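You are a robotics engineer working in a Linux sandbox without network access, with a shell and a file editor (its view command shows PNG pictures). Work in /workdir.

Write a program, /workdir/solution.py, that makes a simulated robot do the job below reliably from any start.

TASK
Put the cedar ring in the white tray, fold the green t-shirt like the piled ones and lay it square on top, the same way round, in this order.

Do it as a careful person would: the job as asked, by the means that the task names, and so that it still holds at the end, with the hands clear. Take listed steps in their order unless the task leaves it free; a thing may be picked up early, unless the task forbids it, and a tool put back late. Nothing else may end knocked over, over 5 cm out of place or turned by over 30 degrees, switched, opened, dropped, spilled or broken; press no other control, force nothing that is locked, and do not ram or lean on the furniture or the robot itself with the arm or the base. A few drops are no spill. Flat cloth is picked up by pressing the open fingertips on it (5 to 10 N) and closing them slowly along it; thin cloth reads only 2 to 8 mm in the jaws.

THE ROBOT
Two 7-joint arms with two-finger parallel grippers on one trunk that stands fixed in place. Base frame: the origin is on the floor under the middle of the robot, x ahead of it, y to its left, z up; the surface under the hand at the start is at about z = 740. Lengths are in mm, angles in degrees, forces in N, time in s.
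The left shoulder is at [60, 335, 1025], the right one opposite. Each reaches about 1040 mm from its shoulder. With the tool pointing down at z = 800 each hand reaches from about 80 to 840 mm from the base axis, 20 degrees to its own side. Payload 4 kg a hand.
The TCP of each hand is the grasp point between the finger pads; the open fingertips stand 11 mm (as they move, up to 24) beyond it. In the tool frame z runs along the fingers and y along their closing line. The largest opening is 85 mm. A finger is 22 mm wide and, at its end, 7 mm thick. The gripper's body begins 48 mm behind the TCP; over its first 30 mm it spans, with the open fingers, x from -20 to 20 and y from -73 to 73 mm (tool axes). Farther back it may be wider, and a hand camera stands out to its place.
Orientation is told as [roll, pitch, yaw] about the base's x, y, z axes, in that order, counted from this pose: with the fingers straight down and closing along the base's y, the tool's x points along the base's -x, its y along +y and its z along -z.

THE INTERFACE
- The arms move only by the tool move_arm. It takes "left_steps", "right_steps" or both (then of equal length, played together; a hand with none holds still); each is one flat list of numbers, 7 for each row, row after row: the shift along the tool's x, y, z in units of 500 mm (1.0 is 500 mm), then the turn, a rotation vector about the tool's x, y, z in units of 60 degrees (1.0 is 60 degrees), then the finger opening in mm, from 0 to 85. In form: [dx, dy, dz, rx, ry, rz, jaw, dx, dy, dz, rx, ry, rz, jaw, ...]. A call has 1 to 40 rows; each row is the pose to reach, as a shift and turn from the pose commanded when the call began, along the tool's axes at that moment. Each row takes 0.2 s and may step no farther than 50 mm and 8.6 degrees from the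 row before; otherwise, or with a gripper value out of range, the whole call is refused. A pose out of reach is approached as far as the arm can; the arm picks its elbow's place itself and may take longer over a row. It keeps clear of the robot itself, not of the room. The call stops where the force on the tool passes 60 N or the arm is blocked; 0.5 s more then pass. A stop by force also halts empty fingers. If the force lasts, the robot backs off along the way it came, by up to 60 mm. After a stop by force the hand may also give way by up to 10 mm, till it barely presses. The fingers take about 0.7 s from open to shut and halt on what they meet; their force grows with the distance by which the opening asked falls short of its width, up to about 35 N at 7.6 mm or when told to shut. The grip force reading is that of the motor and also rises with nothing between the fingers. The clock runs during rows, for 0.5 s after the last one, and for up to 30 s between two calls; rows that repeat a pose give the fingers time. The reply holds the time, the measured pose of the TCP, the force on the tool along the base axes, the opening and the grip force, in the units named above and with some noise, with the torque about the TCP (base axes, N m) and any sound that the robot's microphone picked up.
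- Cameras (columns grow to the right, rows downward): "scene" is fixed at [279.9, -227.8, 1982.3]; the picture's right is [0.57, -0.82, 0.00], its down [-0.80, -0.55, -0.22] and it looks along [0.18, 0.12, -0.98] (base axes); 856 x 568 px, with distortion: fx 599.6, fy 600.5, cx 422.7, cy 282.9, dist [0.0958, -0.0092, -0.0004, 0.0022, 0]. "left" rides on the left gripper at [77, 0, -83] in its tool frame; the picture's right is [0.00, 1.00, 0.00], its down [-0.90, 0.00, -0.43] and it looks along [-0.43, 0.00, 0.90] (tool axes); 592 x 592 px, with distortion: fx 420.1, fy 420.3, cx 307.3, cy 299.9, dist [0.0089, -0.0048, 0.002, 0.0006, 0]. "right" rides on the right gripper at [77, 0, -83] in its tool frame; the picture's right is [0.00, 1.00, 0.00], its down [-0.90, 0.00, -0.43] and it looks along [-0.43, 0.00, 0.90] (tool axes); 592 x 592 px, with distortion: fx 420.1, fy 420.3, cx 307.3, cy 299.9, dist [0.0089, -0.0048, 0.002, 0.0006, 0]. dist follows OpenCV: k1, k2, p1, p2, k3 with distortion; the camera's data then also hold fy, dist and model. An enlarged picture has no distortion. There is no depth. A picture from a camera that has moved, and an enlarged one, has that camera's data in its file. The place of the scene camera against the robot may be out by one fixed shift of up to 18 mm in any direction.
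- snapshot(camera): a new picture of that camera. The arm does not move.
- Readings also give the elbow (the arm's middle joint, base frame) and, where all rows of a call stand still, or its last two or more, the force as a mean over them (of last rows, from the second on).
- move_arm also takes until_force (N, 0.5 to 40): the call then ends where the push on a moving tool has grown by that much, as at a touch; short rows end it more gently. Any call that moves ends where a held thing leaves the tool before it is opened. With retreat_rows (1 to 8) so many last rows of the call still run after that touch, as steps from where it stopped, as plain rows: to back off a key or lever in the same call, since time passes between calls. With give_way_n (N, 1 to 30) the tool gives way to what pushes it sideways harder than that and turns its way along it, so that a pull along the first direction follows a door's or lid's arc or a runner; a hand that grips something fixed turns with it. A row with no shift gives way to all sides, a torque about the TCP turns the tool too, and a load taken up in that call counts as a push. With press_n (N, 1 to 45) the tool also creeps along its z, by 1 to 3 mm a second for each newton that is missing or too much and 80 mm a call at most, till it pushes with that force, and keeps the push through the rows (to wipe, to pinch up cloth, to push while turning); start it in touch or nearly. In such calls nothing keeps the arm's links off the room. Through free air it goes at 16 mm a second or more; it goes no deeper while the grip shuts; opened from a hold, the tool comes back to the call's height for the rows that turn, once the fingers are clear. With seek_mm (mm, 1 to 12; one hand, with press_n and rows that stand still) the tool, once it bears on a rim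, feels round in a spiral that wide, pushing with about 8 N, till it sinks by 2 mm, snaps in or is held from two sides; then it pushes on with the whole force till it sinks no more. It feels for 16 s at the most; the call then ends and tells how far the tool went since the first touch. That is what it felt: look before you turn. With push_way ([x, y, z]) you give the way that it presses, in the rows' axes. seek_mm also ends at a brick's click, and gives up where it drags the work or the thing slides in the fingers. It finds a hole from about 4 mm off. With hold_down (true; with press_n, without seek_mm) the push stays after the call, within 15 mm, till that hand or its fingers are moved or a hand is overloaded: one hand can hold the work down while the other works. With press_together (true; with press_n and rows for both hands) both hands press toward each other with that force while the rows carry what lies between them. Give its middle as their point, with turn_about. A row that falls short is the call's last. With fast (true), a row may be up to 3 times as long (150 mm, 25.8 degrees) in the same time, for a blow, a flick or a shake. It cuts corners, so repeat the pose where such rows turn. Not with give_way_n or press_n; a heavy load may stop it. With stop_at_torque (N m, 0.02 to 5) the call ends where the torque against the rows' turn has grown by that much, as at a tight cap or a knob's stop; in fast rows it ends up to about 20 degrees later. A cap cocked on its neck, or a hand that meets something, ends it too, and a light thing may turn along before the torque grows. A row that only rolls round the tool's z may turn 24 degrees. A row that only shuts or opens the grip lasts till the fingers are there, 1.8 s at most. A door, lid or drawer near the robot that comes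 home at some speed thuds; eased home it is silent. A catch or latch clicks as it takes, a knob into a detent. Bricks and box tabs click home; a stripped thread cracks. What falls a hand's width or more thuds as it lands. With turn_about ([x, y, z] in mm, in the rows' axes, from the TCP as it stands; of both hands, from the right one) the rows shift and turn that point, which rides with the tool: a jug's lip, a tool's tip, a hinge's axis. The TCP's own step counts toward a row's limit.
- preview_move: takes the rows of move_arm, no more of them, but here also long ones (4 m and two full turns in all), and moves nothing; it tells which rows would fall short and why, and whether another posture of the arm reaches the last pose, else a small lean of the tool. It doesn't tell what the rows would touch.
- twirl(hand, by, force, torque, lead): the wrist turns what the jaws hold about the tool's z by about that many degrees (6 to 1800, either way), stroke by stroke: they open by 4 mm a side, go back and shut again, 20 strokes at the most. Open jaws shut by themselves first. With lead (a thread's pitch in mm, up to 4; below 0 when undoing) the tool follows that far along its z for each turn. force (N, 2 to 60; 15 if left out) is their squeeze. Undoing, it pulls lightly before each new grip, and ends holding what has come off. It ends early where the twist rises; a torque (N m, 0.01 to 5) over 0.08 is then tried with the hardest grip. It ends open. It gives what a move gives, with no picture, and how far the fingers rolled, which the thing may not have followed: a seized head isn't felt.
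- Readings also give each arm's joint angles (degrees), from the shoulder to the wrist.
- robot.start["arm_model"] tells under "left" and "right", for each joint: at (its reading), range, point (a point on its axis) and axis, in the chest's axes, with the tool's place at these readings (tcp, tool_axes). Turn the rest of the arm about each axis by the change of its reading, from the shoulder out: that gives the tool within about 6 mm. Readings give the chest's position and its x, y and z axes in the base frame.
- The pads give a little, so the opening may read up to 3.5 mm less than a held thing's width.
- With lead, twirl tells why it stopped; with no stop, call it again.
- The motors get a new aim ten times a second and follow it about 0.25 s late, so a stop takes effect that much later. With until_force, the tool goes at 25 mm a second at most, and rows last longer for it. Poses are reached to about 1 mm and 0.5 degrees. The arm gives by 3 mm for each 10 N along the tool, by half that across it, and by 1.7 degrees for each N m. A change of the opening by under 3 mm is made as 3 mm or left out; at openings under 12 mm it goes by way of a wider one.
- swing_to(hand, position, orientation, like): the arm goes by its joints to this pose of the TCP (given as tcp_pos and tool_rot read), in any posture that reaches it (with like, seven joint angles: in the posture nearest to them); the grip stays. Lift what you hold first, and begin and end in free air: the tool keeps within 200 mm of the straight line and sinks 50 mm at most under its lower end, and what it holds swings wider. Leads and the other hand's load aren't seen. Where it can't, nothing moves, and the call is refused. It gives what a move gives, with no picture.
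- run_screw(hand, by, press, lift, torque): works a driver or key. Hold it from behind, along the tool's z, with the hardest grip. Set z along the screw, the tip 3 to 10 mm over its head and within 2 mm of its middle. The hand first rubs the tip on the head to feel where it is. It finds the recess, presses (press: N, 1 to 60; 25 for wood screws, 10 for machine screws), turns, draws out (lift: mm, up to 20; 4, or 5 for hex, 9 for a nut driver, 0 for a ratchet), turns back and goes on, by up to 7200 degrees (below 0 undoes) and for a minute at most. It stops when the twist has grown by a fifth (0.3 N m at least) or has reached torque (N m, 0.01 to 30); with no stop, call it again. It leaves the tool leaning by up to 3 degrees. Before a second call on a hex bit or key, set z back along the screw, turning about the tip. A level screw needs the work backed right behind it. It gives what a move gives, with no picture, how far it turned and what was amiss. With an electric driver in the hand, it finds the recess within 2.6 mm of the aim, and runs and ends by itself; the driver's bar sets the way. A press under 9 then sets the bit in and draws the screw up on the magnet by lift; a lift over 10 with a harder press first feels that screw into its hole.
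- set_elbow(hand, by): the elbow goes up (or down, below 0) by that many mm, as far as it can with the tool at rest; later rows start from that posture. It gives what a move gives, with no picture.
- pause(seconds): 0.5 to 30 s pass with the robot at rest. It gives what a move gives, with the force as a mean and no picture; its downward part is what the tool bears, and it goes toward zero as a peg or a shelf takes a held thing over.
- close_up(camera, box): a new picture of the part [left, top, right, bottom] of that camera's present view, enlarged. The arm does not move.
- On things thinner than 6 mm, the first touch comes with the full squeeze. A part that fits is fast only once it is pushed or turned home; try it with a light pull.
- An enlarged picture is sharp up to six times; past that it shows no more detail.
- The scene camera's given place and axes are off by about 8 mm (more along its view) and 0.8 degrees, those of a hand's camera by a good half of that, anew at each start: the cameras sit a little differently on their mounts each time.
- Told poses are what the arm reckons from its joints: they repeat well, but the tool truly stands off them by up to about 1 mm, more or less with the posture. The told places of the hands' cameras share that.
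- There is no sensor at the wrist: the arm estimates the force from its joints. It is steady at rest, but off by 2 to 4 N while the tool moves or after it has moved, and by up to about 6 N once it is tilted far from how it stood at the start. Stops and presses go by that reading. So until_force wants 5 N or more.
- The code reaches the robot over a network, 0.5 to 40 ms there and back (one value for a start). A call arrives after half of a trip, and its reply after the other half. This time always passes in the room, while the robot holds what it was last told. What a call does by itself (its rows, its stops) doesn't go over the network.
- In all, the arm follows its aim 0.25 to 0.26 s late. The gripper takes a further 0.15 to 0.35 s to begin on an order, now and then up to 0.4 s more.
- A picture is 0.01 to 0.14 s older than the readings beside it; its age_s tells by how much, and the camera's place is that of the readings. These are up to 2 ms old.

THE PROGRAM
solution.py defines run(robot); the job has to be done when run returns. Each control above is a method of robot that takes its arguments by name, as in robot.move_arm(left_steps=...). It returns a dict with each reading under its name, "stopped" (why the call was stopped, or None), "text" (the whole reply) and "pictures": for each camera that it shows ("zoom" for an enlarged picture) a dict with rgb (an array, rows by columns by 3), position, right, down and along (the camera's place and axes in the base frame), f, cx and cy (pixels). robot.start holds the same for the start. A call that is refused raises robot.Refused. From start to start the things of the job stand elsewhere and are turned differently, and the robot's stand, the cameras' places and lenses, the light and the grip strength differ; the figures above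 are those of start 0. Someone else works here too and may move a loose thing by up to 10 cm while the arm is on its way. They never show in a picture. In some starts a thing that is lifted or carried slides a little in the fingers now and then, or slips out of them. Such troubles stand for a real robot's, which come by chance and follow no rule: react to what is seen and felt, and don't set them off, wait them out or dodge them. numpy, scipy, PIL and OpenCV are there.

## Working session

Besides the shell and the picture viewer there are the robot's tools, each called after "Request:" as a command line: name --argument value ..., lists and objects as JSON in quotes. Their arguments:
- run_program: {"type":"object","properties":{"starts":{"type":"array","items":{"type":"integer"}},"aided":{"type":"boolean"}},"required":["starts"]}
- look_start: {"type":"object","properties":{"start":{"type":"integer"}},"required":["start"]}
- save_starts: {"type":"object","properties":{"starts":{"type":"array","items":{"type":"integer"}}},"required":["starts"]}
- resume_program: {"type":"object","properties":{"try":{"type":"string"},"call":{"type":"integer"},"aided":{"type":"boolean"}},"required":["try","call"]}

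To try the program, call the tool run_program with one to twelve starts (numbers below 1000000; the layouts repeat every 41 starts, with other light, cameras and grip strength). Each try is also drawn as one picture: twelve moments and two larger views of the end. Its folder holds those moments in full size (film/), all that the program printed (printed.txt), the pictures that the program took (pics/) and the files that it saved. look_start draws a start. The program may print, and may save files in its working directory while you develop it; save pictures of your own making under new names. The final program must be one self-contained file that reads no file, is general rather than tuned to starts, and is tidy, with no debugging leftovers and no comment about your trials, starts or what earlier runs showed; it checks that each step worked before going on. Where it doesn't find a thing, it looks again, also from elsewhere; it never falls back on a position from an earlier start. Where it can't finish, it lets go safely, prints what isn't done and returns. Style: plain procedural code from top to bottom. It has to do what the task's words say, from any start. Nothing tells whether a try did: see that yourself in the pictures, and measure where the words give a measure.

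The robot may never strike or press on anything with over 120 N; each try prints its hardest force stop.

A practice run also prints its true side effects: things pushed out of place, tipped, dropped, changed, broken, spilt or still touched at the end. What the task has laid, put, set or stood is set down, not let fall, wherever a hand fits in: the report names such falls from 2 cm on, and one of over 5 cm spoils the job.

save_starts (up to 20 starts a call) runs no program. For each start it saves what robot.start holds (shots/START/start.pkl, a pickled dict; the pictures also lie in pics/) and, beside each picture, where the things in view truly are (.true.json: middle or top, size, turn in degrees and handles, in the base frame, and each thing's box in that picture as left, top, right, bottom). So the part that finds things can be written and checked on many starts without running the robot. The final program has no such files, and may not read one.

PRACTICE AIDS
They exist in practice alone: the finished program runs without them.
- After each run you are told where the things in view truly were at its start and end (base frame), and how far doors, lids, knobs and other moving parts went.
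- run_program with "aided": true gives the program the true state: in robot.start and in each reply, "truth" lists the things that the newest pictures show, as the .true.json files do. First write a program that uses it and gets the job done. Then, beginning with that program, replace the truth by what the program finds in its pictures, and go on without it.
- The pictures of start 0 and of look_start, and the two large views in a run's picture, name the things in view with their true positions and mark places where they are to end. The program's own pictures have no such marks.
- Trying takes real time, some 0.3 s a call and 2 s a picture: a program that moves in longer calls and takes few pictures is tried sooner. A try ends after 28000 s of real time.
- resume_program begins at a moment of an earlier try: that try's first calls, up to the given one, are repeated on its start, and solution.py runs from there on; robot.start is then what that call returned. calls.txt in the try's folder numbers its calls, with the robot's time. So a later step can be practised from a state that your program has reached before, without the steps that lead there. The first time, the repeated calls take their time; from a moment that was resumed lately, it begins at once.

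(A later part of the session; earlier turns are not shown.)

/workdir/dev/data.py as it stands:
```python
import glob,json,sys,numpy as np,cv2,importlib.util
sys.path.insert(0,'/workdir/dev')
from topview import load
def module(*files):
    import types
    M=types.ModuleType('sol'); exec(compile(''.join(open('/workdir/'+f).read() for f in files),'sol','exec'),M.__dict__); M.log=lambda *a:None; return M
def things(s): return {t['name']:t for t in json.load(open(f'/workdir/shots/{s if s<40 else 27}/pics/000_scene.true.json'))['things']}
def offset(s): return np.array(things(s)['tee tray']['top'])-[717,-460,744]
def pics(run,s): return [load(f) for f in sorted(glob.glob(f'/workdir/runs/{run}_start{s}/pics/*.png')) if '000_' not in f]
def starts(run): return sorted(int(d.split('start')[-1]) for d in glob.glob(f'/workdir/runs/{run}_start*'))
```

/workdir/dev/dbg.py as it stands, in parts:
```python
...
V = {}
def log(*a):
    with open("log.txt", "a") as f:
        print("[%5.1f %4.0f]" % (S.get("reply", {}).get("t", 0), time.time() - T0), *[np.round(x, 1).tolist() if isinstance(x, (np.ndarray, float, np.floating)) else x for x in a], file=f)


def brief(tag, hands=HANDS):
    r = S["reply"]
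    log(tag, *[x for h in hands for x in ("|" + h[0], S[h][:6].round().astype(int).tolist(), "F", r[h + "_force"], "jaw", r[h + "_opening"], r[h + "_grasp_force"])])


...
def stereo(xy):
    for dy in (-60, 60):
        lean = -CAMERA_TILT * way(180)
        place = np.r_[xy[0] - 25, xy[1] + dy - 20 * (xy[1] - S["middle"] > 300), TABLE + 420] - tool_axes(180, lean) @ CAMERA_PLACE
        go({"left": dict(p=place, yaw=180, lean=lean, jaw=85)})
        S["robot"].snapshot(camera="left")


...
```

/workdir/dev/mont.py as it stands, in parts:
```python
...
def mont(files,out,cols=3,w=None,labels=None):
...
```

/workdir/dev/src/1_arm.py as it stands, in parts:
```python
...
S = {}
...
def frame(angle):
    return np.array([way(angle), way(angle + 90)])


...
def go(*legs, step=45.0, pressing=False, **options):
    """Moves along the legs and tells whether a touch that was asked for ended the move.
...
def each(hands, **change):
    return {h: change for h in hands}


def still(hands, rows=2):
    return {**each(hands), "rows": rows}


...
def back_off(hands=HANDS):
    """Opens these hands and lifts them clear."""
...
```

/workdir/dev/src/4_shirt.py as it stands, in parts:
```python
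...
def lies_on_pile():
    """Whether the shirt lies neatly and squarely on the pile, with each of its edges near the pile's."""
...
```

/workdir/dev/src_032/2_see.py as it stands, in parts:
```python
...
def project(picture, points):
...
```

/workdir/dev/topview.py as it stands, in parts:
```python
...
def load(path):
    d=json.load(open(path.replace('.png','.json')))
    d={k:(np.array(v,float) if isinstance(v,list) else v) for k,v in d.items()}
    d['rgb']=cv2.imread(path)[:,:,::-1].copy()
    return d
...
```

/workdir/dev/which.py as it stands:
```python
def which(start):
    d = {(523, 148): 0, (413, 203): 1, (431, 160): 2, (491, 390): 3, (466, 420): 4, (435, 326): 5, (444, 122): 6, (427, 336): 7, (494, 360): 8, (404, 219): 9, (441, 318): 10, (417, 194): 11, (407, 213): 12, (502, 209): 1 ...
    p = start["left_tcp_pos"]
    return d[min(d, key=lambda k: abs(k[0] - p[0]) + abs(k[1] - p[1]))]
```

View /workdir/dev/t.png

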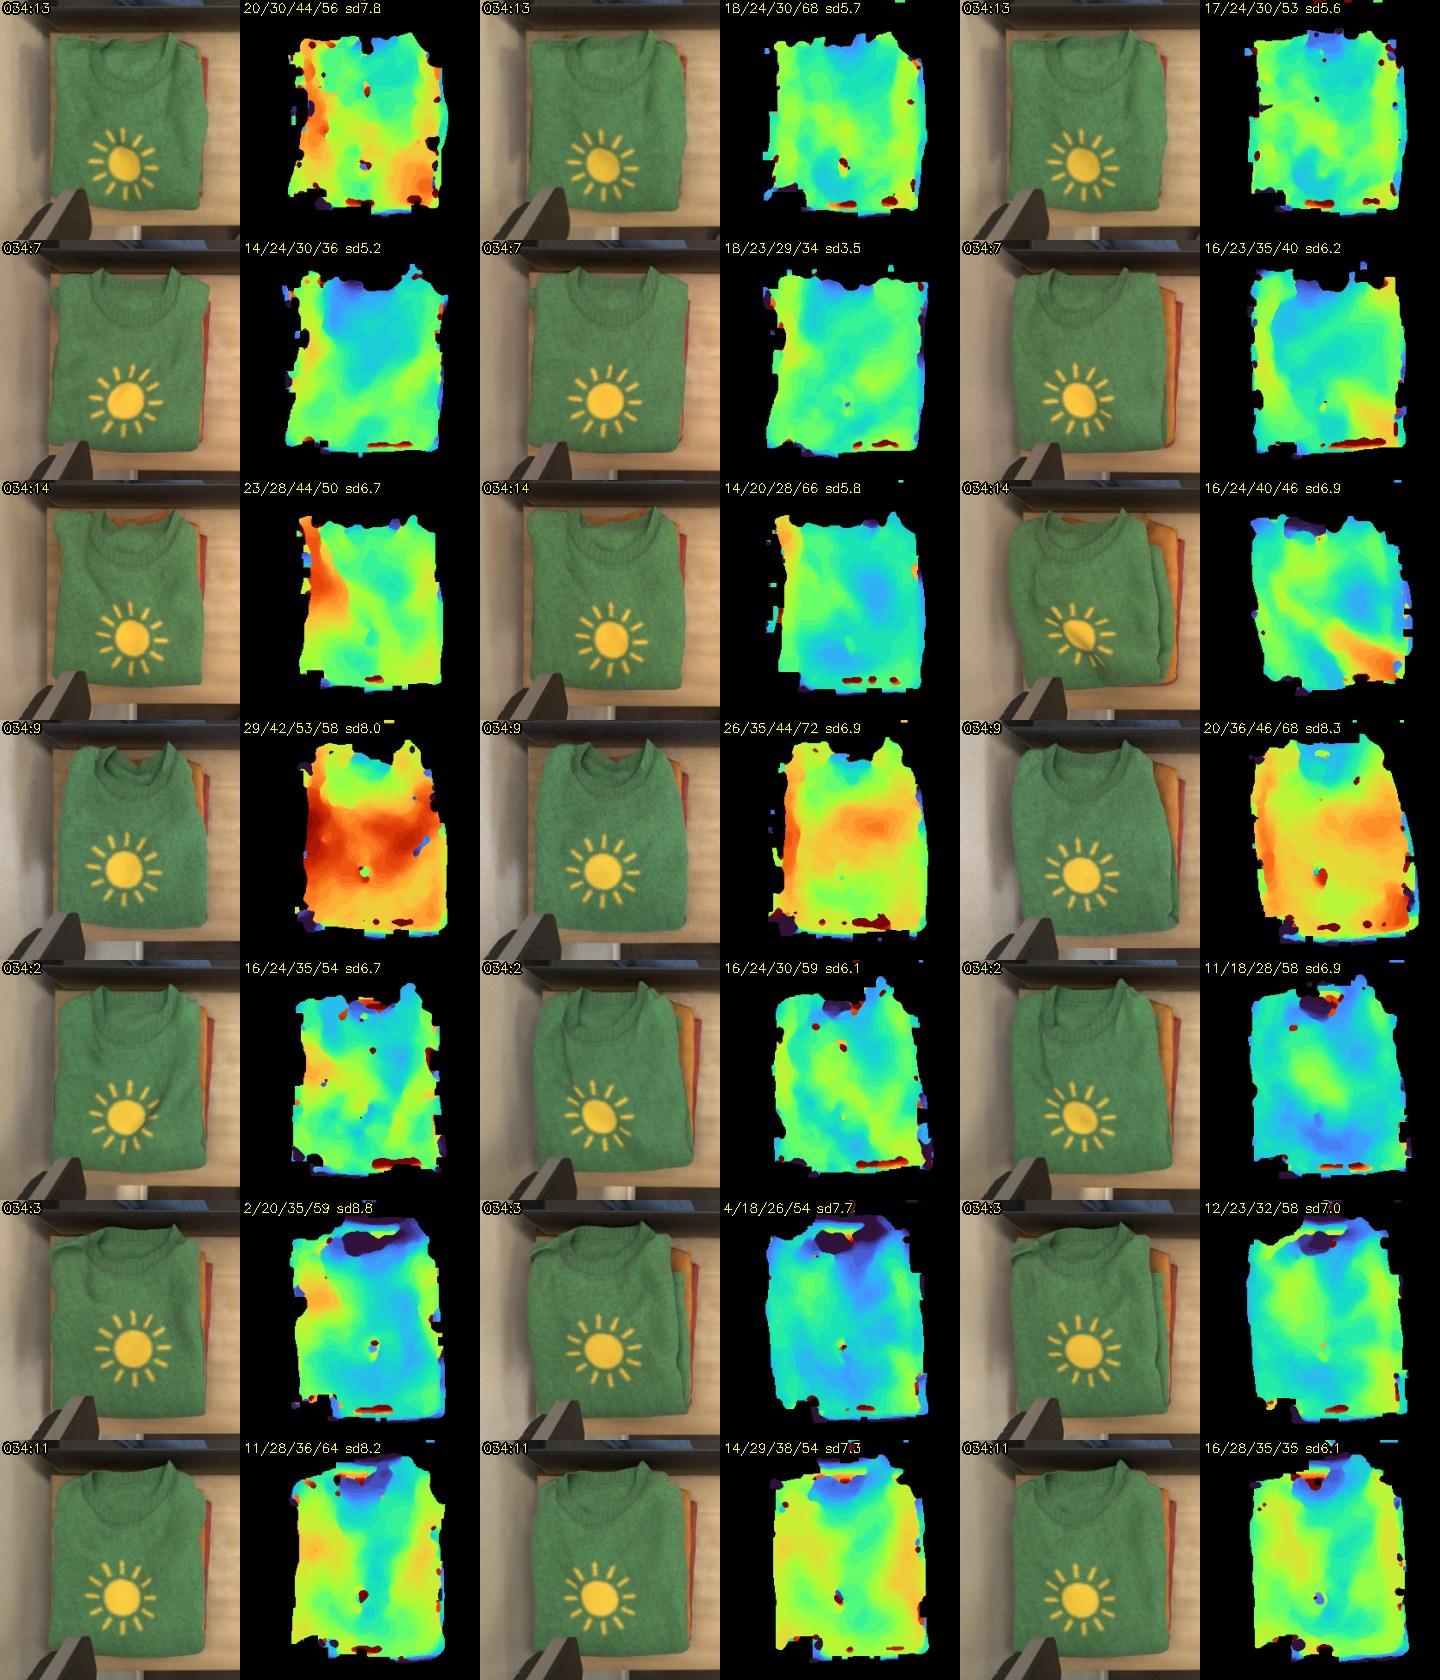

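```bash
cd /workdir/dev; cat all.py | head -30; python all.py 034 23 300 5; cp t.png t1.png; python all.py 034 4 300 5; python -c "
import cv2,numpy as np
cv2.imwrite('t.png',np.vstack([cv2.imread('t1.png'),cv2.imread('t.png')]))"
```

```text
"""all.py RUN START [width cols lo hi]: every look at the table, as a top view (no log needed)"""
from data import *
from mont import mont
M=module('dev/src/1_arm.py','dev/src/2_see.py'); ims=[];ls=[]
run,s=sys.argv[1],int(sys.argv[2]); off=offset(s%41)
F=[f for f in sorted(glob.glob(f'/workdir/runs/{run}_start{s}/pics/*_left.png')+glob.glob(f'/workdir/runs/{run}_start{s}/pics/*_right.png')) if '000_' not in f]
n=0
for f in F[8:]:
    j=json.load(open(f[:-4]+'.json'))
    if j['position'][2]<1250 or abs(j['position'][1]-off[1])>200: continue
    p=load(f); c=np.array([580+off[0],off[1]-15]); t=np.linspace(300,-300,300); G=np.dstack(np.meshgrid(t,t,indexing='ij'))+c
    ims.append(cv2.remap(p['rgb'],*M.project(p,np.dstack([G,np.full((300,300),745)])),cv2.INTER_LINEAR)[...,::-1].copy()); ls.append(f'{s}:{f.split("/")[-1][:3]}')
a=[int(v) for v in sys.argv[3:]]+[200,8,0,99][len(sys.argv)-3:]
mont(ims[a[2]:a[3]],'t.png',a[1],a[0],ls[a[2]:a[3]]); print(len(ims))
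11
10
```

View /workdir/dev/t.png

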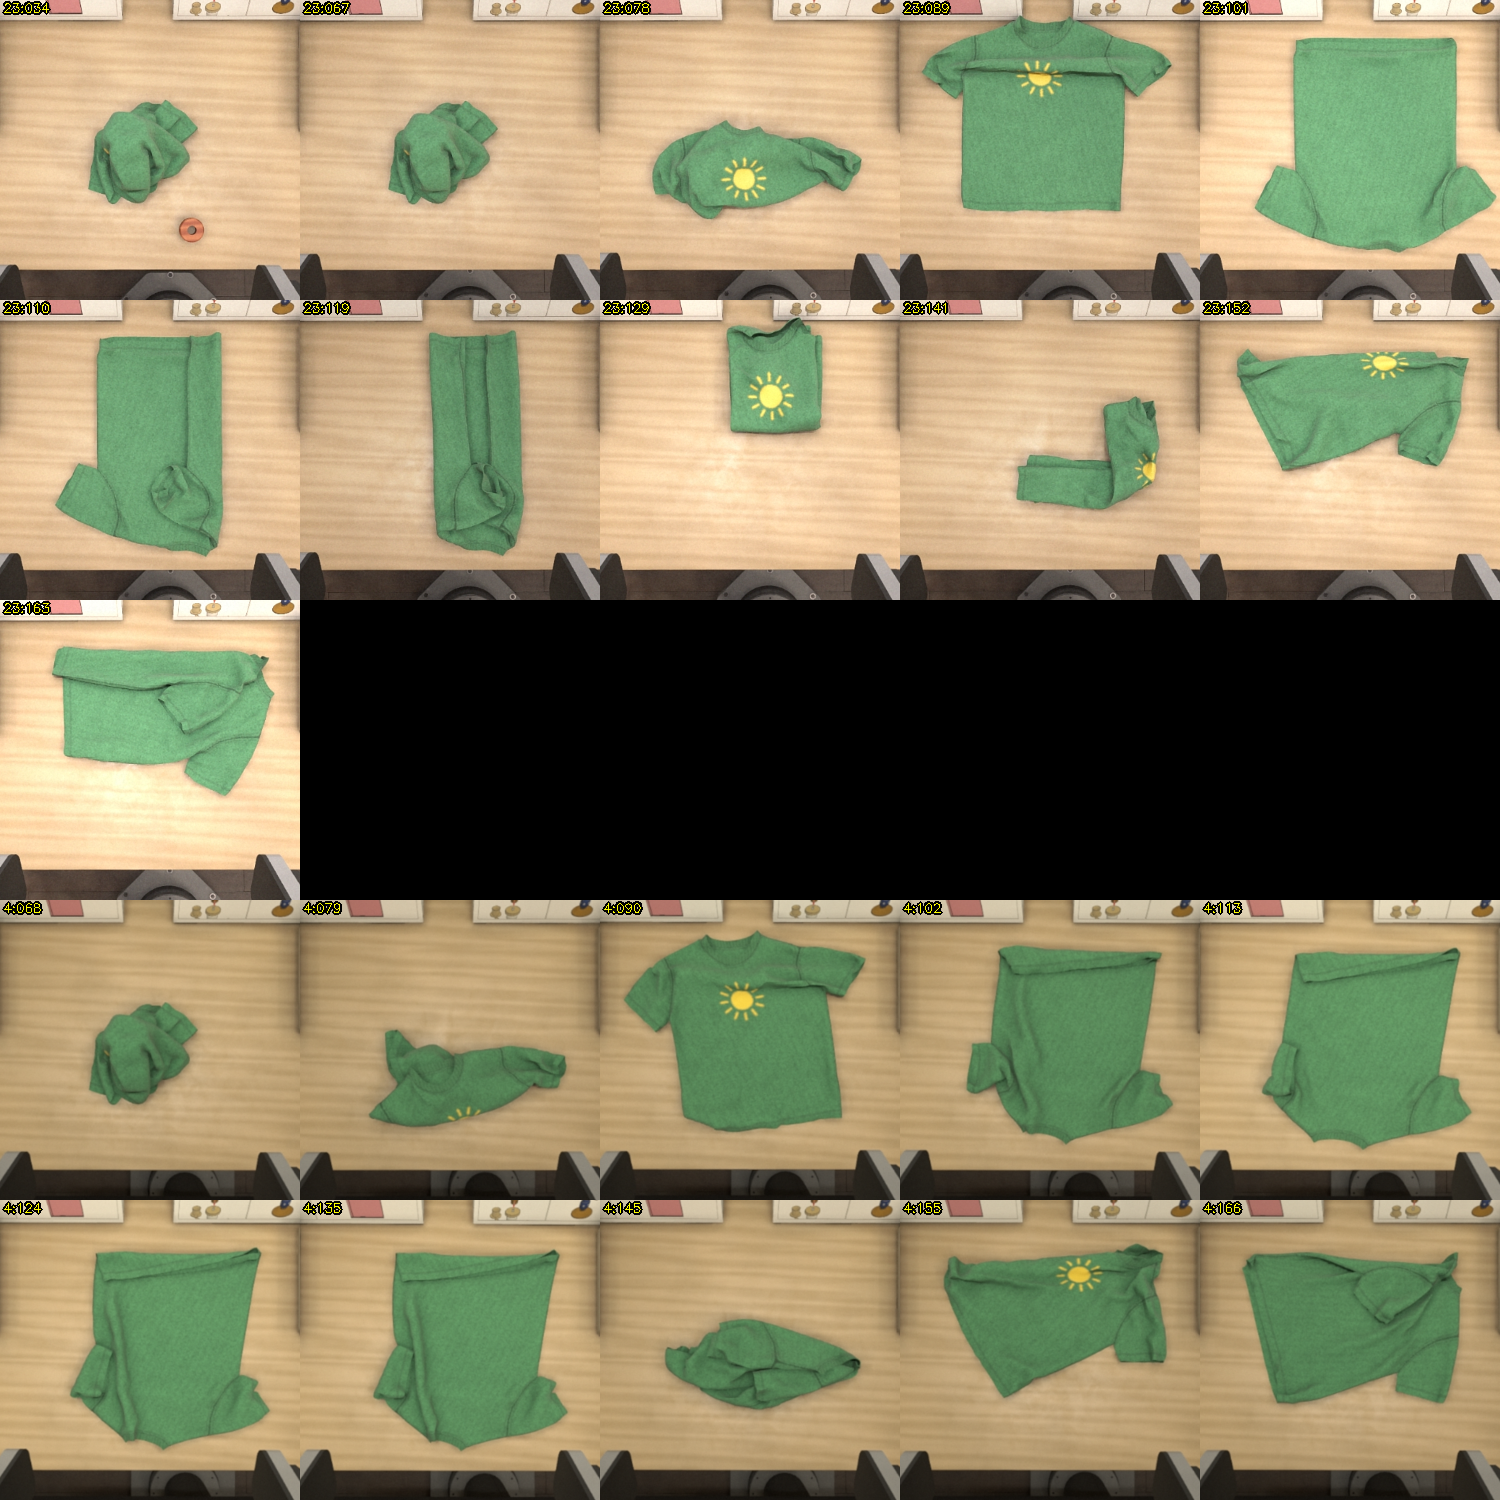

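```bash
cd /workdir && cat > dev/var.py <<'E'


def pat_down(places, up, jaw=40):
    pile = S["pile"]

    def over(place, up):
        return {"left": dict(p=np.r_[pile["middle"] + place @ frame(pile["angle"]), S["pile top"] + up], yaw=180, lean=[0, 0], jaw=jaw)}

    go(over(places[0], 120))
    for place in places:
        go({**over(place, 55), "step": 30}, {**over(place, 20), "step": 18}, {**over(place, up), "step": 6}, still(["left"]), pressing=True)
        brief("pat", ["left"])
        go(over(place, 55), step=28)
    go(each(["left"], by=[0, 0, 100]))


def accept():
    stereo(S["pile"]["middle"])
    for name, job in V["jobs"]:
        try:
            job()
        except Trouble as trouble:
            log("trouble", trouble)
            back_off(["left"])
        log("after", name)
        log("ok", lies_on_pile())
        stereo(S["pile"]["middle"])
    return True


def variant(robot):
    global MOST_STEPS
    MOST_STEPS = 8
    k = which(robot.start)
    ring = [(-78, 60), (-28, 60), (22, 60), (68, 60), (68, -60), (22, -60), (-28, -60), (-78, -60)]
    middle = [(-78, 0), (-28, 0), (22, 0)]
    collar = ("collar", lambda: pat_down([(85, 0)], 4, 80))
    if k in (13, 23, 6, 7):
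        V["jobs"] = [("ring+middle", lambda: pat_down(ring + middle, 4)), collar]
    elif k in (14, 9, 2, 3):
        V["jobs"] = [("middle+ring", lambda: pat_down(middle[::-1] + ring, 4)), ("edges", lambda: pat_down([(a - 22, np.sign(c) * 62) for a, c in ring if a > -70], 4, 30))]
    else:
        V["jobs"] = [("ring hard", lambda: pat_down(ring, 0)), ("middle", lambda: pat_down(middle, 0))]
E
sh dev/build.sh && cd dev && timeout 500 python m8.py 13 3 8 | tail; rm -f log.txt
python - <<'E'
from data import *
from mont import mont
M=module('dev/src/1_arm.py','dev/src/2_see.py')
F=[f for f in sorted(glob.glob('/workdir/runs/034_start8/pics/*_left.png')) if '000_' not in f]
ims=[]
for f in F[-14:]:
    p=load(f)
    if p['position'][2]<1250 or p['position'][1]<500: continue
    t=np.linspace(150,-150,300); G=np.dstack(np.meshgrid(t,t,indexing='ij'))+[536,610]
    im=cv2.remap(p['rgb'],*M.project(p,np.dstack([G,np.full((300,300),760)])),cv2.INTER_CUBIC)[...,::-1].copy()
    cv2.line(im,(258,0),(258,300),(255,255,0),1); ims.append(im)
mont(ims,'t.png',4,300)
E
```

```text
13 [0. 0. 0.]
  time 324 134
3 [-100.  100.    0.]
  time 339 144
8 [ 50. 150.   0.]
  time 321 131
```

View /workdir/dev/t.png

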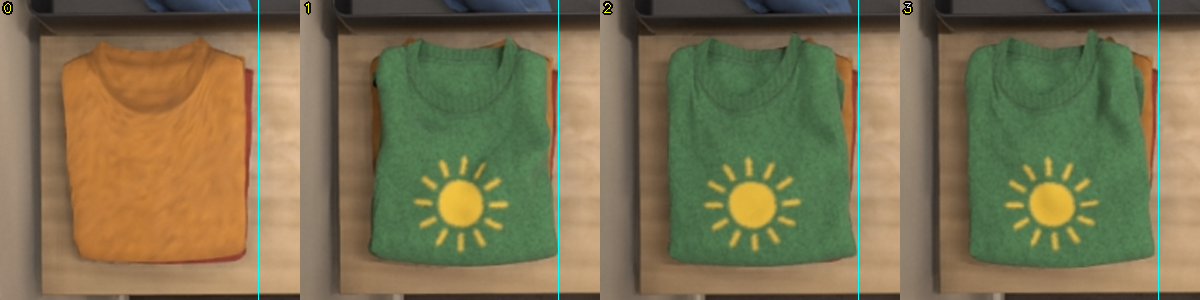

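Request:
run_program --starts '[13,23,6,7,14,9,2,3,11,4,8,0]' --aided true

```text
start 13: the program ran to its end; ended at 331 s after 151 calls; force stops 0; side effects: none; picture: runs/035_start13/film.png
truly, at the start (base frame, mm): cedar ring middle [485.0, 455.0, 790.0], turned -81.0 degrees; tee tray top [717.0, -460.0, 744.0], turned -90.0 degrees; green t-shirt middle [568.0, 4.0, 772.0], its own corners (two of the hem, then the upper outer ends) [[489.0, 0.0, 741.0], [561.0, 9.0, 741.0], [617.0, -94.0, 741.0], [513.0, 81.0, 741.0]], the middle of its top edge [652.0, -18.0, 745.0], 20% lying open; folded orange t-shirt middle [486.0, 460.0, 771.0], turned -89.0 degrees; folded red t-shirt middle [485.0, 452.0, 750.0], turned -91.0 degrees; blue shorts middle [721.0, 430.0, 775.0], its own corners (two of the hem, then the upper outer ends) [[672.0, 446.0, 745.0], [714.0, 330.0, 745.0], [755.0, 379.0, 745.0], [752.0, 423.0, 745.0]], the middle of its top edge [815.0, 459.0, 749.0], 26% lying open; tub middle [717.0, 430.0, 777.0], turned -90.0 degrees
truly, at the end (base frame, mm): cedar ring middle [700.0, -469.0, 752.0], turned -79.0 degrees; tee tray top [717.0, -460.0, 744.0], turned -90.0 degrees; green t-shirt middle [469.0, 454.0, 793.0], its own corners (two of the hem, then the upper outer ends) [[545.0, 490.0, 787.0], [543.0, 439.0, 789.0], [504.0, 491.0, 799.0], [501.0, 411.0, 792.0]], the middle of its top edge [589.0, 447.0, 783.0], 27% lying open; folded orange t-shirt middle [486.0, 460.0, 771.0], turned -89.0 degrees; folded red t-shirt middle [485.0, 452.0, 750.0], turned -91.0 degrees; cedar block middle [445.0, -485.0, 779.0], turned -73.0 degrees; brush middle [520.0, -485.0, 784.0], turned -88.0 degrees; folded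 grey shorts middle [486.0, -482.0, 763.0], turned -89.0 degrees; folded black shorts middle [473.0, -492.0, 747.0], turned -91.0 degrees; blue shorts middle [721.0, 430.0, 775.0], its own corners (two of the hem, then the upper outer ends) [[672.0, 446.0, 745.0], [714.0, 330.0, 745.0], [755.0, 379.0, 745.0], [752.0, 423.0, 745.0]], the middle of its top edge [815.0, 459.0, 749.0], 26% lying open; tub middle [717.0, 430.0, 777.0], turned -90.0 degrees

start 23: the program ran to its end; ended at 302 s after 116 calls; force stops 0; side effects: none; picture: runs/035_start23/film.png
truly, at the start (base frame, mm): cedar ring middle [535.0, 555.0, 790.0], turned -81.0 degrees; tee tray top [767.0, -360.0, 744.0], turned -90.0 degrees; green t-shirt middle [618.0, 104.0, 772.0], its own corners (two of the hem, then the upper outer ends) [[539.0, 99.0, 741.0], [611.0, 108.0, 741.0], [667.0, 6.0, 741.0], [563.0, 181.0, 741.0]], the middle of its top edge [702.0, 82.0, 745.0], 20% lying open; folded orange t-shirt middle [536.0, 560.0, 771.0], turned -89.0 degrees; cedar block middle [495.0, -385.0, 779.0], turned -73.0 degrees; folded red t-shirt middle [535.0, 552.0, 750.0], turned -91.0 degrees; folded grey shorts middle [536.0, -382.0, 763.0], turned -89.0 degrees; brush middle [570.0, -385.0, 784.0], turned -88.0 degrees; folded black shorts middle [523.0, -392.0, 747.0], turned -91.0 degrees
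truly, at the end (base frame, mm): cedar ring middle [740.0, -362.0, 752.0], turned -79.0 degrees; tee tray top [767.0, -360.0, 744.0], turned -90.0 degrees; green t-shirt middle [729.0, -50.0, 752.0], its own corners (two of the hem, then the upper outer ends) [[835.0, 191.0, 742.0], [571.0, 18.0, 751.0], [625.0, -113.0, 755.0], [637.0, -11.0, 741.0]], the middle of its top edge [694.0, -131.0, 741.0], 48% lying open; candelabra leaflet middle [979.0, -175.0, 873.0], turned -90.0 degrees; box leaflet middle [979.0, 345.0, 873.0], turned -90.0 degrees; white tray middle [767.0, -360.0, 765.0], turned -90.0 degrees; blue shorts middle [771.0, 529.0, 775.0], its own corners (two of the hem, then the upper outer ends) [[722.0, 546.0, 745.0], [764.0, 430.0, 745.0], [805.0, 478.0, 745.0], [802.0, 523.0, 745.0]], the middle of its top edge [865.0, 559.0, 749.0], 26% lying open; brush middle [570.0, -385.0, 784.0], turned -88.0 degrees; tub middle [767.0, 530.0, 777.0], turned -90.0 degrees; folded grey shorts middle [536.0, -382.0, 763.0], turned -89.0 degrees; folded black shorts middle [523.0, -392.0, 747.0], turned -91.0 degrees
Not done: folding the shirt and laying it on the pile (the shirt does not come out neat)

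start 6: the program ran to its end; ended at 344 s after 153 calls; force stops 0; side effects: none; picture: runs/035_start6/film.png
truly, at the start (base frame, mm): cedar ring middle [435.0, 405.0, 790.0], turned -81.0 degrees; tee tray top [667.0, -510.0, 744.0], turned -90.0 degrees; green t-shirt middle [518.0, -46.0, 772.0], its own corners (two of the hem, then the upper outer ends) [[439.0, -51.0, 741.0], [511.0, -42.0, 741.0], [567.0, -144.0, 741.0], [463.0, 31.0, 741.0]], the middle of its top edge [602.0, -68.0, 745.0], 20% lying open; folded orange t-shirt middle [436.0, 410.0, 771.0], turned -89.0 degrees; folded red t-shirt middle [435.0, 402.0, 750.0], turned -91.0 degrees; cedar block middle [395.0, -535.0, 779.0], turned -73.0 degrees; blue shorts middle [671.0, 379.0, 775.0], its own corners (two of the hem, then the upper outer ends) [[622.0, 396.0, 745.0], [664.0, 280.0, 745.0], [705.0, 328.0, 745.0], [702.0, 373.0, 745.0]], the middle of its top edge [765.0, 409.0, 749.0], 26% lying open; brush middle [470.0, -535.0, 784.0], turned -88.0 degrees
truly, at the end (base frame, mm): cedar ring middle [642.0, -518.0, 752.0], turned -75.0 degrees; tee tray top [667.0, -510.0, 744.0], turned -90.0 degrees; green t-shirt middle [422.0, 413.0, 794.0], its own corners (two of the hem, then the upper outer ends) [[499.0, 421.0, 787.0], [505.0, 383.0, 789.0], [451.0, 466.0, 796.0], [441.0, 395.0, 790.0]], the middle of its top edge [541.0, 414.0, 783.0], 26% lying open; folded orange t-shirt middle [436.0, 410.0, 771.0], turned -89.0 degrees; folded red t-shirt middle [435.0, 402.0, 750.0], turned -91.0 degrees; cedar block middle [395.0, -535.0, 779.0], turned -73.0 degrees; brush middle [470.0, -535.0, 784.0], turned -88.0 degrees; folded grey shorts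 middle [436.0, -532.0, 763.0], turned -89.0 degrees; folded black shorts middle [423.0, -542.0, 747.0], turned -91.0 degrees; blue shorts middle [671.0, 379.0, 775.0], its own corners (two of the hem, then the upper outer ends) [[622.0, 396.0, 745.0], [664.0, 280.0, 745.0], [705.0, 328.0, 745.0], [702.0, 373.0, 745.0]], the middle of its top edge [765.0, 409.0, 749.0], 26% lying open; tub middle [667.0, 380.0, 777.0], turned -90.0 degrees; white tray middle [667.0, -510.0, 765.0], turned -90.0 degrees

start 7: the program ran to its end; ended at 340 s after 153 calls; force stops 0; side effects: none; picture: runs/035_start7/film.png
truly, at the start (base frame, mm): cedar ring middle [435.0, 605.0, 790.0], turned -81.0 degrees; tee tray top [667.0, -310.0, 744.0], turned -90.0 degrees; green t-shirt middle [512.0, 136.0, 772.0], its own corners (two of the hem, then the upper outer ends) [[591.0, 140.0, 741.0], [519.0, 131.0, 741.0], [463.0, 234.0, 741.0], [567.0, 59.0, 741.0]], the middle of its top edge [428.0, 158.0, 745.0], 20% lying open
truly, at the end (base frame, mm): cedar ring middle [649.0, -311.0, 752.0], turned -76.0 degrees; tee tray top [667.0, -310.0, 744.0], turned -90.0 degrees; green t-shirt middle [426.0, 615.0, 793.0], its own corners (two of the hem, then the upper outer ends) [[502.0, 628.0, 789.0], [509.0, 606.0, 793.0], [437.0, 641.0, 799.0], [448.0, 594.0, 792.0]], the middle of its top edge [548.0, 612.0, 783.0], 28% lying open; folded orange t-shirt middle [436.0, 610.0, 771.0], turned -89.0 degrees; cedar block middle [395.0, -335.0, 779.0], turned -73.0 degrees; brush middle [470.0, -335.0, 784.0], turned -88.0 degrees; folded red t-shirt middle [435.0, 602.0, 750.0], turned -91.0 degrees; folded grey shorts middle [436.0, -332.0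, 763.0], turned -89.0 degrees; folded black shorts middle [423.0, -342.0, 747.0], turned -91.0 degrees; blue shorts middle [671.0, 579.0, 775.0], its own corners (two of the hem, then the upper outer ends) [[622.0, 596.0, 745.0], [664.0, 480.0, 745.0], [705.0, 528.0, 745.0], [702.0, 573.0, 745.0]], the middle of its top edge [765.0, 609.0, 749.0], 26% lying open; tub middle [667.0, 580.0, 777.0], turned -90.0 degrees; white tray middle [667.0, -310.0, 765.0], turned -90.0 degrees

start 14: the program ran to its end; ended at 308 s after 114 calls; force stops 0; side effects: none; picture: runs/035_start14/film.png
truly, at the start (base frame, mm): cedar ring middle [535.0, 455.0, 790.0], turned -81.0 degrees; tee tray top [767.0, -460.0, 744.0], turned -90.0 degrees; green t-shirt middle [612.0, -14.0, 772.0], its own corners (two of the hem, then the upper outer ends) [[691.0, -10.0, 741.0], [619.0, -19.0, 741.0], [563.0, 84.0, 741.0], [667.0, -91.0, 741.0]], the middle of its top edge [528.0, 8.0, 745.0], 20% lying open; folded orange t-shirt middle [536.0, 460.0, 771.0], turned -89.0 degrees; cedar block middle [495.0, -485.0, 779.0], turned -73.0 degrees; folded red t-shirt middle [535.0, 452.0, 750.0], turned -91.0 degrees; folded grey shorts middle [536.0, -482.0, 763.0], turned -89.0 degrees
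truly, at the end (base frame, mm): cedar ring middle [749.0, -449.0, 752.0], turned -75.0 degrees; tee tray top [767.0, -460.0, 744.0], turned -90.0 degrees; green t-shirt middle [783.0, 4.0, 756.0], its own corners (two of the hem, then the upper outer ends) [[850.0, -1.0, 752.0], [827.0, -35.0, 750.0], [776.0, -7.0, 751.0], [816.0, 37.0, 749.0]], the middle of its top edge [853.0, -34.0, 764.0], 24% lying open; box leaflet middle [979.0, 245.0, 873.0], turned -90.0 degrees; candelabra leaflet middle [979.0, -275.0, 873.0], turned -90.0 degrees; blue shorts middle [771.0, 429.0, 775.0], its own corners (two of the hem, then the upper outer ends) [[722.0, 446.0, 745.0], [764.0, 330.0, 745.0], [805.0, 378.0, 745.0], [802.0, 423.0, 745.0]], the middle of its top edge [865.0, 459.0, 749.0], 26% lying open; tub middle [767.0, 430.0, 777.0], turned -90.0 degrees; white tray middle [767.0, -460.0, 765.0], turned -90.0 degrees
Not done: folding the shirt and laying it on the pile (the shirt does not come out neat)

start 9: the program ran to its end; ended at 338 s after 161 calls; force stops 0; side effects: none; picture: runs/035_start9/film.png
truly, at the start (base frame, mm): cedar ring middle [535.0, 505.0, 790.0], turned -81.0 degrees; tee tray top [767.0, -410.0, 744.0], turned -90.0 degrees; green t-shirt middle [612.0, 36.0, 772.0], its own corners (two of the hem, then the upper outer ends) [[691.0, 40.0, 741.0], [619.0, 31.0, 741.0], [563.0, 134.0, 741.0], [667.0, -41.0, 741.0]], the middle of its top edge [528.0, 58.0, 745.0], 20% lying open; brush middle [570.0, -435.0, 784.0], turned -88.0 degrees; cedar block middle [495.0, -435.0, 779.0], turned -73.0 degrees; folded grey shorts middle [536.0, -432.0, 763.0], turned -89.0 degrees; folded black shorts middle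 [523.0, -442.0, 747.0], turned -91.0 degrees
truly, at the end (base frame, mm): cedar ring middle [749.0, -412.0, 752.0], turned -75.0 degrees; tee tray top [767.0, -410.0, 744.0], turned -90.0 degrees; green t-shirt middle [521.0, 520.0, 793.0], its own corners (two of the hem, then the upper outer ends) [[608.0, 542.0, 786.0], [589.0, 487.0, 789.0], [533.0, 560.0, 799.0], [547.0, 519.0, 786.0]], the middle of its top edge [642.0, 518.0, 783.0], 28% lying open; folded orange t-shirt middle [536.0, 510.0, 771.0], turned -89.0 degrees; folded red t-shirt middle [535.0, 502.0, 750.0], turned -91.0 degrees; cedar block middle [495.0, -435.0, 779.0], turned -73.0 degrees; brush middle [570.0, -435.0, 784.0], turned -88.0 degrees; folded grey shorts middle [536.0, -432.0, 763.0], turned -89.0 degrees; folded black shorts middle [523.0, -442.0, 747.0], turned -91.0 degrees; blue shorts middle [771.0, 479.0, 775.0], its own corners (two of the hem, then the upper outer ends) [[722.0, 496.0, 745.0], [764.0, 380.0, 745.0], [805.0, 428.0, 745.0], [802.0, 473.0, 745.0]], the middle of its top edge [865.0, 509.0, 749.0], 26% lying open; tub middle [767.0, 480.0, 777.0], turned -90.0 degrees

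start 2: the program ran to its end; ended at 368 s after 166 calls; force stops 0; side effects: none; picture: runs/035_start2/film.png
truly, at the start (base frame, mm): cedar ring middle [435.0, 455.0, 790.0], turned -81.0 degrees; tee tray top [667.0, -460.0, 744.0], turned -90.0 degrees; green t-shirt middle [518.0, 4.0, 772.0], its own corners (two of the hem, then the upper outer ends) [[439.0, -1.0, 741.0], [511.0, 8.0, 741.0], [567.0, -94.0, 741.0], [463.0, 81.0, 741.0]], the middle of its top edge [602.0, -18.0, 745.0], 20% lying open; folded orange t-shirt middle [436.0, 460.0, 771.0], turned -89.0 degrees; folded red t-shirt middle [435.0, 452.0, 750.0], turned -91.0 degrees
truly, at the end (base frame, mm): cedar ring middle [650.0, -458.0, 752.0], turned -75.0 degrees; tee tray top [667.0, -460.0, 744.0], turned -90.0 degrees; green t-shirt middle [424.0, 459.0, 793.0], its own corners (two of the hem, then the upper outer ends) [[500.0, 480.0, 793.0], [508.0, 456.0, 795.0], [431.0, 498.0, 798.0], [464.0, 463.0, 787.0]], the middle of its top edge [541.0, 444.0, 783.0], 27% lying open; folded orange t-shirt middle [436.0, 460.0, 771.0], turned -89.0 degrees; folded red t-shirt middle [435.0, 452.0, 750.0], turned -91.0 degrees; cedar block middle [395.0, -485.0, 779.0], turned -73.0 degrees; brush middle [470.0, -485.0, 784.0], turned -88.0 degrees; folded grey shorts middle [436.0, -482.0, 763.0], turned -89.0 degrees; folded black shorts middle [423.0, -492.0, 747.0], turned -91.0 degrees; blue shorts middle [671.0, 429.0, 775.0], its own corners (two of the hem, then the upper outer ends) [[622.0, 446.0, 745.0], [664.0, 330.0, 745.0], [705.0, 378.0, 745.0], [702.0, 423.0, 745.0]], the middle of its top edge [765.0, 459.0, 749.0], 26% lying open; tub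 middle [667.0, 430.0, 777.0], turned -90.0 degrees; white tray middle [667.0, -460.0, 765.0], turned -90.0 degrees

start 3: the program ran to its end; ended at 371 s after 167 calls; force stops 0; side effects: none; picture: runs/035_start3/film.png
truly, at the start (base frame, mm): cedar ring middle [385.0, 555.0, 790.0], turned -81.0 degrees; tee tray top [617.0, -360.0, 744.0], turned -90.0 degrees; green t-shirt middle [468.0, 104.0, 772.0], its own corners (two of the hem, then the upper outer ends) [[389.0, 100.0, 741.0], [461.0, 109.0, 741.0], [517.0, 6.0, 741.0], [413.0, 181.0, 741.0]], the middle of its top edge [552.0, 82.0, 745.0], 20% lying open; blue shorts middle [621.0, 530.0, 775.0], its own corners (two of the hem, then the upper outer ends) [[572.0, 546.0, 745.0], [614.0, 430.0, 745.0], [655.0, 478.0, 745.0], [652.0, 523.0, 745.0]], the middle of its top edge [715.0, 559.0, 749.0], 26% lying open; folded orange t-shirt middle [386.0, 560.0, 771.0], turned -89.0 degrees; tub middle [617.0, 530.0, 777.0], turned -90.0 degrees; folded red t-shirt middle [385.0, 552.0, 750.0], turned -91.0 degrees; box leaflet middle [829.0, 345.0, 873.0], turned -90.0 degrees
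truly, at the end (base frame, mm): cedar ring middle [593.0, -356.0, 752.0], turned -75.0 degrees; tee tray top [617.0, -360.0, 744.0], turned -90.0 degrees; green t-shirt middle [372.0, 559.0, 793.0], its own corners (two of the hem, then the upper outer ends) [[456.0, 572.0, 789.0], [460.0, 535.0, 793.0], [373.0, 599.0, 800.0], [408.0, 551.0, 786.0]], the middle of its top edge [492.0, 548.0, 783.0], 27% lying open; folded orange t-shirt middle [386.0, 560.0, 771.0], turned -89.0 degrees; brush middle [420.0, -385.0, 784.0], turned -88.0 degrees; cedar block middle [345.0, -385.0, 779.0], turned -73.0 degrees; folded red t-shirt middle [385.0, 552.0, 750.0], turned -91.0 degrees; folded grey shorts middle [386.0, -382.0, 763.0], turned -89.0 degrees; folded black shorts middle [373.0, -392.0, 747.0], turned -91.0 degrees; white tray middle [617.0, -360.0, 765.0], turned -90.0 degrees; blue shorts middle [621.0, 530.0, 775.0], its own corners (two of the hem, then the upper outer ends) [[572.0, 546.0, 745.0], [614.0, 430.0, 745.0], [655.0, 478.0, 745.0], [652.0, 523.0, 745.0]], the middle of its top edge [715.0, 559.0, 749.0], 26% lying open; tub middle [617.0, 530.0, 777.0], turned -90.0 degrees

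start 11: the program ran to its end; ended at 295 s after 114 calls; force stops 0; side effects: none; picture: runs/035_start11/film.png
truly, at the start (base frame, mm): cedar ring middle [435.0, 505.0, 790.0], turned -81.0 degrees; tee tray top [667.0, -410.0, 744.0], turned -90.0 degrees; green t-shirt middle [518.0, 54.0, 772.0], its own corners (two of the hem, then the upper outer ends) [[439.0, 49.0, 741.0], [511.0, 58.0, 741.0], [567.0, -44.0, 741.0], [463.0, 131.0, 741.0]], the middle of its top edge [602.0, 32.0, 745.0], 20% lying open; brush middle [470.0, -435.0, 784.0], turned -88.0 degrees; cedar block middle [395.0, -435.0, 779.0], turned -73.0 degrees; folded grey shorts middle [436.0, -432.0, 763.0], turned -89.0 degrees; folded black shorts middle [423.0, -442.0, 747.0], turned -91.0 degrees
truly, at the end (base frame, mm): cedar ring middle [647.0, -410.0, 752.0], turned -76.0 degrees; tee tray top [667.0, -410.0, 744.0], turned -90.0 degrees; green t-shirt middle [494.0, 178.0, 759.0], its own corners (two of the hem, then the upper outer ends) [[489.0, 39.0, 742.0], [448.0, -1.0, 754.0], [545.0, 246.0, 763.0], [562.0, 224.0, 759.0]], the middle of its top edge [582.0, 187.0, 745.0], 24% lying open; folded orange t-shirt middle [436.0, 510.0, 771.0], turned -89.0 degrees; folded red t-shirt middle [435.0, 502.0, 750.0], turned -91.0 degrees; blue shorts middle [671.0, 479.0, 775.0], its own corners (two of the hem, then the upper outer ends) [[622.0, 496.0, 745.0], [664.0, 380.0, 745.0], [705.0, 428.0, 745.0], [702.0, 473.0, 745.0]], the middle of its top edge [765.0, 509.0, 749.0], 26% lying open; tub middle [667.0, 480.0, 777.0], turned -90.0 degrees; box leaflet middle [879.0, 295.0, 873.0], turned -90.0 degrees
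Setback: the cloth is not in the fingers
Not done: folding the shirt and laying it on the pile (the shirt does not come out neat)

start 4: the program ran to its end; ended at 364 s after 158 calls; force stops 0; side effects: none; picture: runs/035_start4/film.png
truly, at the start (base frame, mm): cedar ring middle [385.0, 605.0, 790.0], turned -81.0 degrees; tee tray top [617.0, -310.0, 744.0], turned -90.0 degrees; green t-shirt middle [468.0, 154.0, 772.0], its own corners (two of the hem, then the upper outer ends) [[389.0, 150.0, 741.0], [461.0, 159.0, 741.0], [517.0, 56.0, 741.0], [413.0, 231.0, 741.0]], the middle of its top edge [552.0, 132.0, 745.0], 20% lying open; folded orange t-shirt middle [386.0, 610.0, 771.0], turned -89.0 degrees; blue shorts middle [621.0, 580.0, 775.0], its own corners (two of the hem, then the upper outer ends) [[572.0, 596.0, 745.0], [614.0, 480.0, 745.0], [655.0, 528.0, 745.0], [652.0, 573.0, 745.0]], the middle of its top edge [715.0, 609.0, 749.0], 26% lying open; folded red t-shirt middle [385.0, 602.0, 750.0], turned -91.0 degrees; tub middle [617.0, 580.0, 777.0], turned -90.0 degrees; box leaflet middle [829.0, 395.0, 873.0], turned -90.0 degrees; brush middle [420.0, -335.0, 784.0], turned -88.0 degrees; cedar block middle [345.0, -335.0, 779.0], turned -73.0 degrees
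truly, at the end (base frame, mm): cedar ring middle [600.0, -304.0, 752.0], turned -76.0 degrees; tee tray top [617.0, -310.0, 744.0], turned -90.0 degrees; green t-shirt middle [367.0, 617.0, 795.0], its own corners (two of the hem, then the upper outer ends) [[432.0, 614.0, 785.0], [425.0, 569.0, 785.0], [391.0, 643.0, 806.0], [399.0, 656.0, 791.0]], the middle of its top edge [489.0, 620.0, 783.0], 26% lying open; folded orange t-shirt middle [386.0, 610.0, 771.0], turned -89.0 degrees; brush middle [420.0, -335.0, 784.0], turned -88.0 degrees; cedar block middle [345.0, -335.0, 779.0], turned -73.0 degrees; folded red t-shirt middle [385.0, 602.0, 750.0], turned -91.0 degrees; folded grey shorts middle [386.0, -332.0, 763.0], turned -89.0 degrees; folded black shorts middle [373.0, -342.0, 747.0], turned -91.0 degrees; white tray middle [617.0, -310.0, 765.0], turned -90.0 degrees; blue shorts middle [621.0, 580.0, 775.0], its own corners (two of the hem, then the upper outer ends) [[572.0, 596.0, 745.0], [614.0, 480.0, 745.0], [655.0, 528.0, 745.0], [652.0, 573.0, 745.0]], the middle of its top edge [715.0, 609.0, 749.0], 26% lying open; tub middle [617.0, 580.0, 777.0], turned -90.0 degrees
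Setback: stopped in row 7 (right hand): the held thing left the tool; the commanded pose is now the measured one

start 8: the program ran to its end; ended at 336 s after 149 calls; force stops 0; side effects: none; picture: runs/035_start8/film.png
truly, at the start (base frame, mm): cedar ring middle [535.0, 605.0, 790.0], turned -81.0 degrees; tee tray top [767.0, -310.0, 744.0], turned -90.0 degrees; green t-shirt middle [612.0, 136.0, 772.0], its own corners (two of the hem, then the upper outer ends) [[691.0, 140.0, 741.0], [619.0, 131.0, 741.0], [563.0, 234.0, 741.0], [667.0, 59.0, 741.0]], the middle of its top edge [528.0, 158.0, 745.0], 20% lying open; folded orange t-shirt middle [536.0, 610.0, 771.0], turned -89.0 degrees; folded red t-shirt middle [535.0, 602.0, 750.0], turned -91.0 degrees; cedar block middle [495.0, -335.0, 779.0], turned -73.0 degrees; brush middle [570.0, -335.0, 784.0], turned -88.0 degrees; folded grey shorts middle [536.0, -332.0, 763.0], turned -89.0 degrees; folded black shorts middle [523.0, -342.0, 747.0], turned -91.0 degrees
truly, at the end (base frame, mm): cedar ring middle [746.0, -324.0, 752.0], turned -77.0 degrees; tee tray top [767.0, -310.0, 744.0], turned -90.0 degrees; green t-shirt middle [526.0, 614.0, 793.0], its own corners (two of the hem, then the upper outer ends) [[604.0, 640.0, 786.0], [600.0, 586.0, 788.0], [531.0, 644.0, 797.0], [560.0, 581.0, 791.0]], the middle of its top edge [652.0, 612.0, 783.0], 29% lying open; folded orange t-shirt middle [539.0, 604.0, 771.0], turned -90.0 degrees; folded red t-shirt middle [537.0, 595.0, 750.0], turned -93.0 degrees; cedar block middle [495.0, -335.0, 779.0], turned -73.0 degrees; brush middle [570.0, -335.0, 784.0], turned -88.0 degrees; folded grey shorts middle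 [536.0, -332.0, 763.0], turned -89.0 degrees; folded black shorts middle [523.0, -342.0, 747.0], turned -91.0 degrees; blue shorts middle [771.0, 579.0, 775.0], its own corners (two of the hem, then the upper outer ends) [[722.0, 596.0, 745.0], [764.0, 480.0, 745.0], [805.0, 528.0, 745.0], [802.0, 573.0, 745.0]], the middle of its top edge [865.0, 609.0, 749.0], 26% lying open; tub middle [767.0, 580.0, 777.0], turned -90.0 degrees

start 0: the program ran to its end; ended at 282 s after 114 calls; force stops 0; side effects: none; picture: runs/035_start0/film.png
truly, at the start (base frame, mm): cedar ring middle [485.0, 405.0, 790.0], turned -81.0 degrees; tee tray top [717.0, -510.0, 744.0], turned -90.0 degrees; green t-shirt middle [562.0, -64.0, 772.0], its own corners (two of the hem, then the upper outer ends) [[641.0, -60.0, 741.0], [569.0, -69.0, 741.0], [513.0, 34.0, 741.0], [617.0, -141.0, 741.0]], the middle of its top edge [478.0, -42.0, 745.0], 20% lying open; folded orange t-shirt middle [486.0, 410.0, 771.0], turned -89.0 degrees; folded red t-shirt middle [485.0, 402.0, 750.0], turned -91.0 degrees; blue shorts middle [721.0, 379.0, 775.0], its own corners (two of the hem, then the upper outer ends) [[672.0, 396.0, 745.0], [714.0, 280.0, 745.0], [755.0, 328.0, 745.0], [752.0, 373.0, 745.0]], the middle of its top edge [815.0, 409.0, 749.0], 26% lying open; tub middle [717.0, 380.0, 777.0], turned -90.0 degrees; cedar block middle [445.0, -535.0, 779.0], turned -73.0 degrees
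truly, at the end (base frame, mm): cedar ring middle [695.0, -509.0, 752.0], turned -75.0 degrees; tee tray top [717.0, -510.0, 744.0], turned -90.0 degrees; green t-shirt middle [555.0, -47.0, 757.0], its own corners (two of the hem, then the upper outer ends) [[581.0, -43.0, 777.0], [513.0, -259.0, 772.0], [552.0, 37.0, 759.0], [505.0, 98.0, 741.0]], the middle of its top edge [576.0, -2.0, 743.0], 34% lying open; brush middle [520.0, -535.0, 784.0], turned -88.0 degrees; folded grey shorts middle [486.0, -532.0, 763.0], turned -89.0 degrees; cedar block middle [445.0, -535.0, 779.0], turned -73.0 degrees; folded black shorts middle [473.0, -542.0, 747.0], turned -91.0 degrees; white tray middle [717.0, -510.0, 765.0], turned -90.0 degrees; candelabra leaflet middle [929.0, -325.0, 873.0], turned -90.0 degrees
Not done: folding the shirt and laying it on the pile (the shirt does not come out neat)
```

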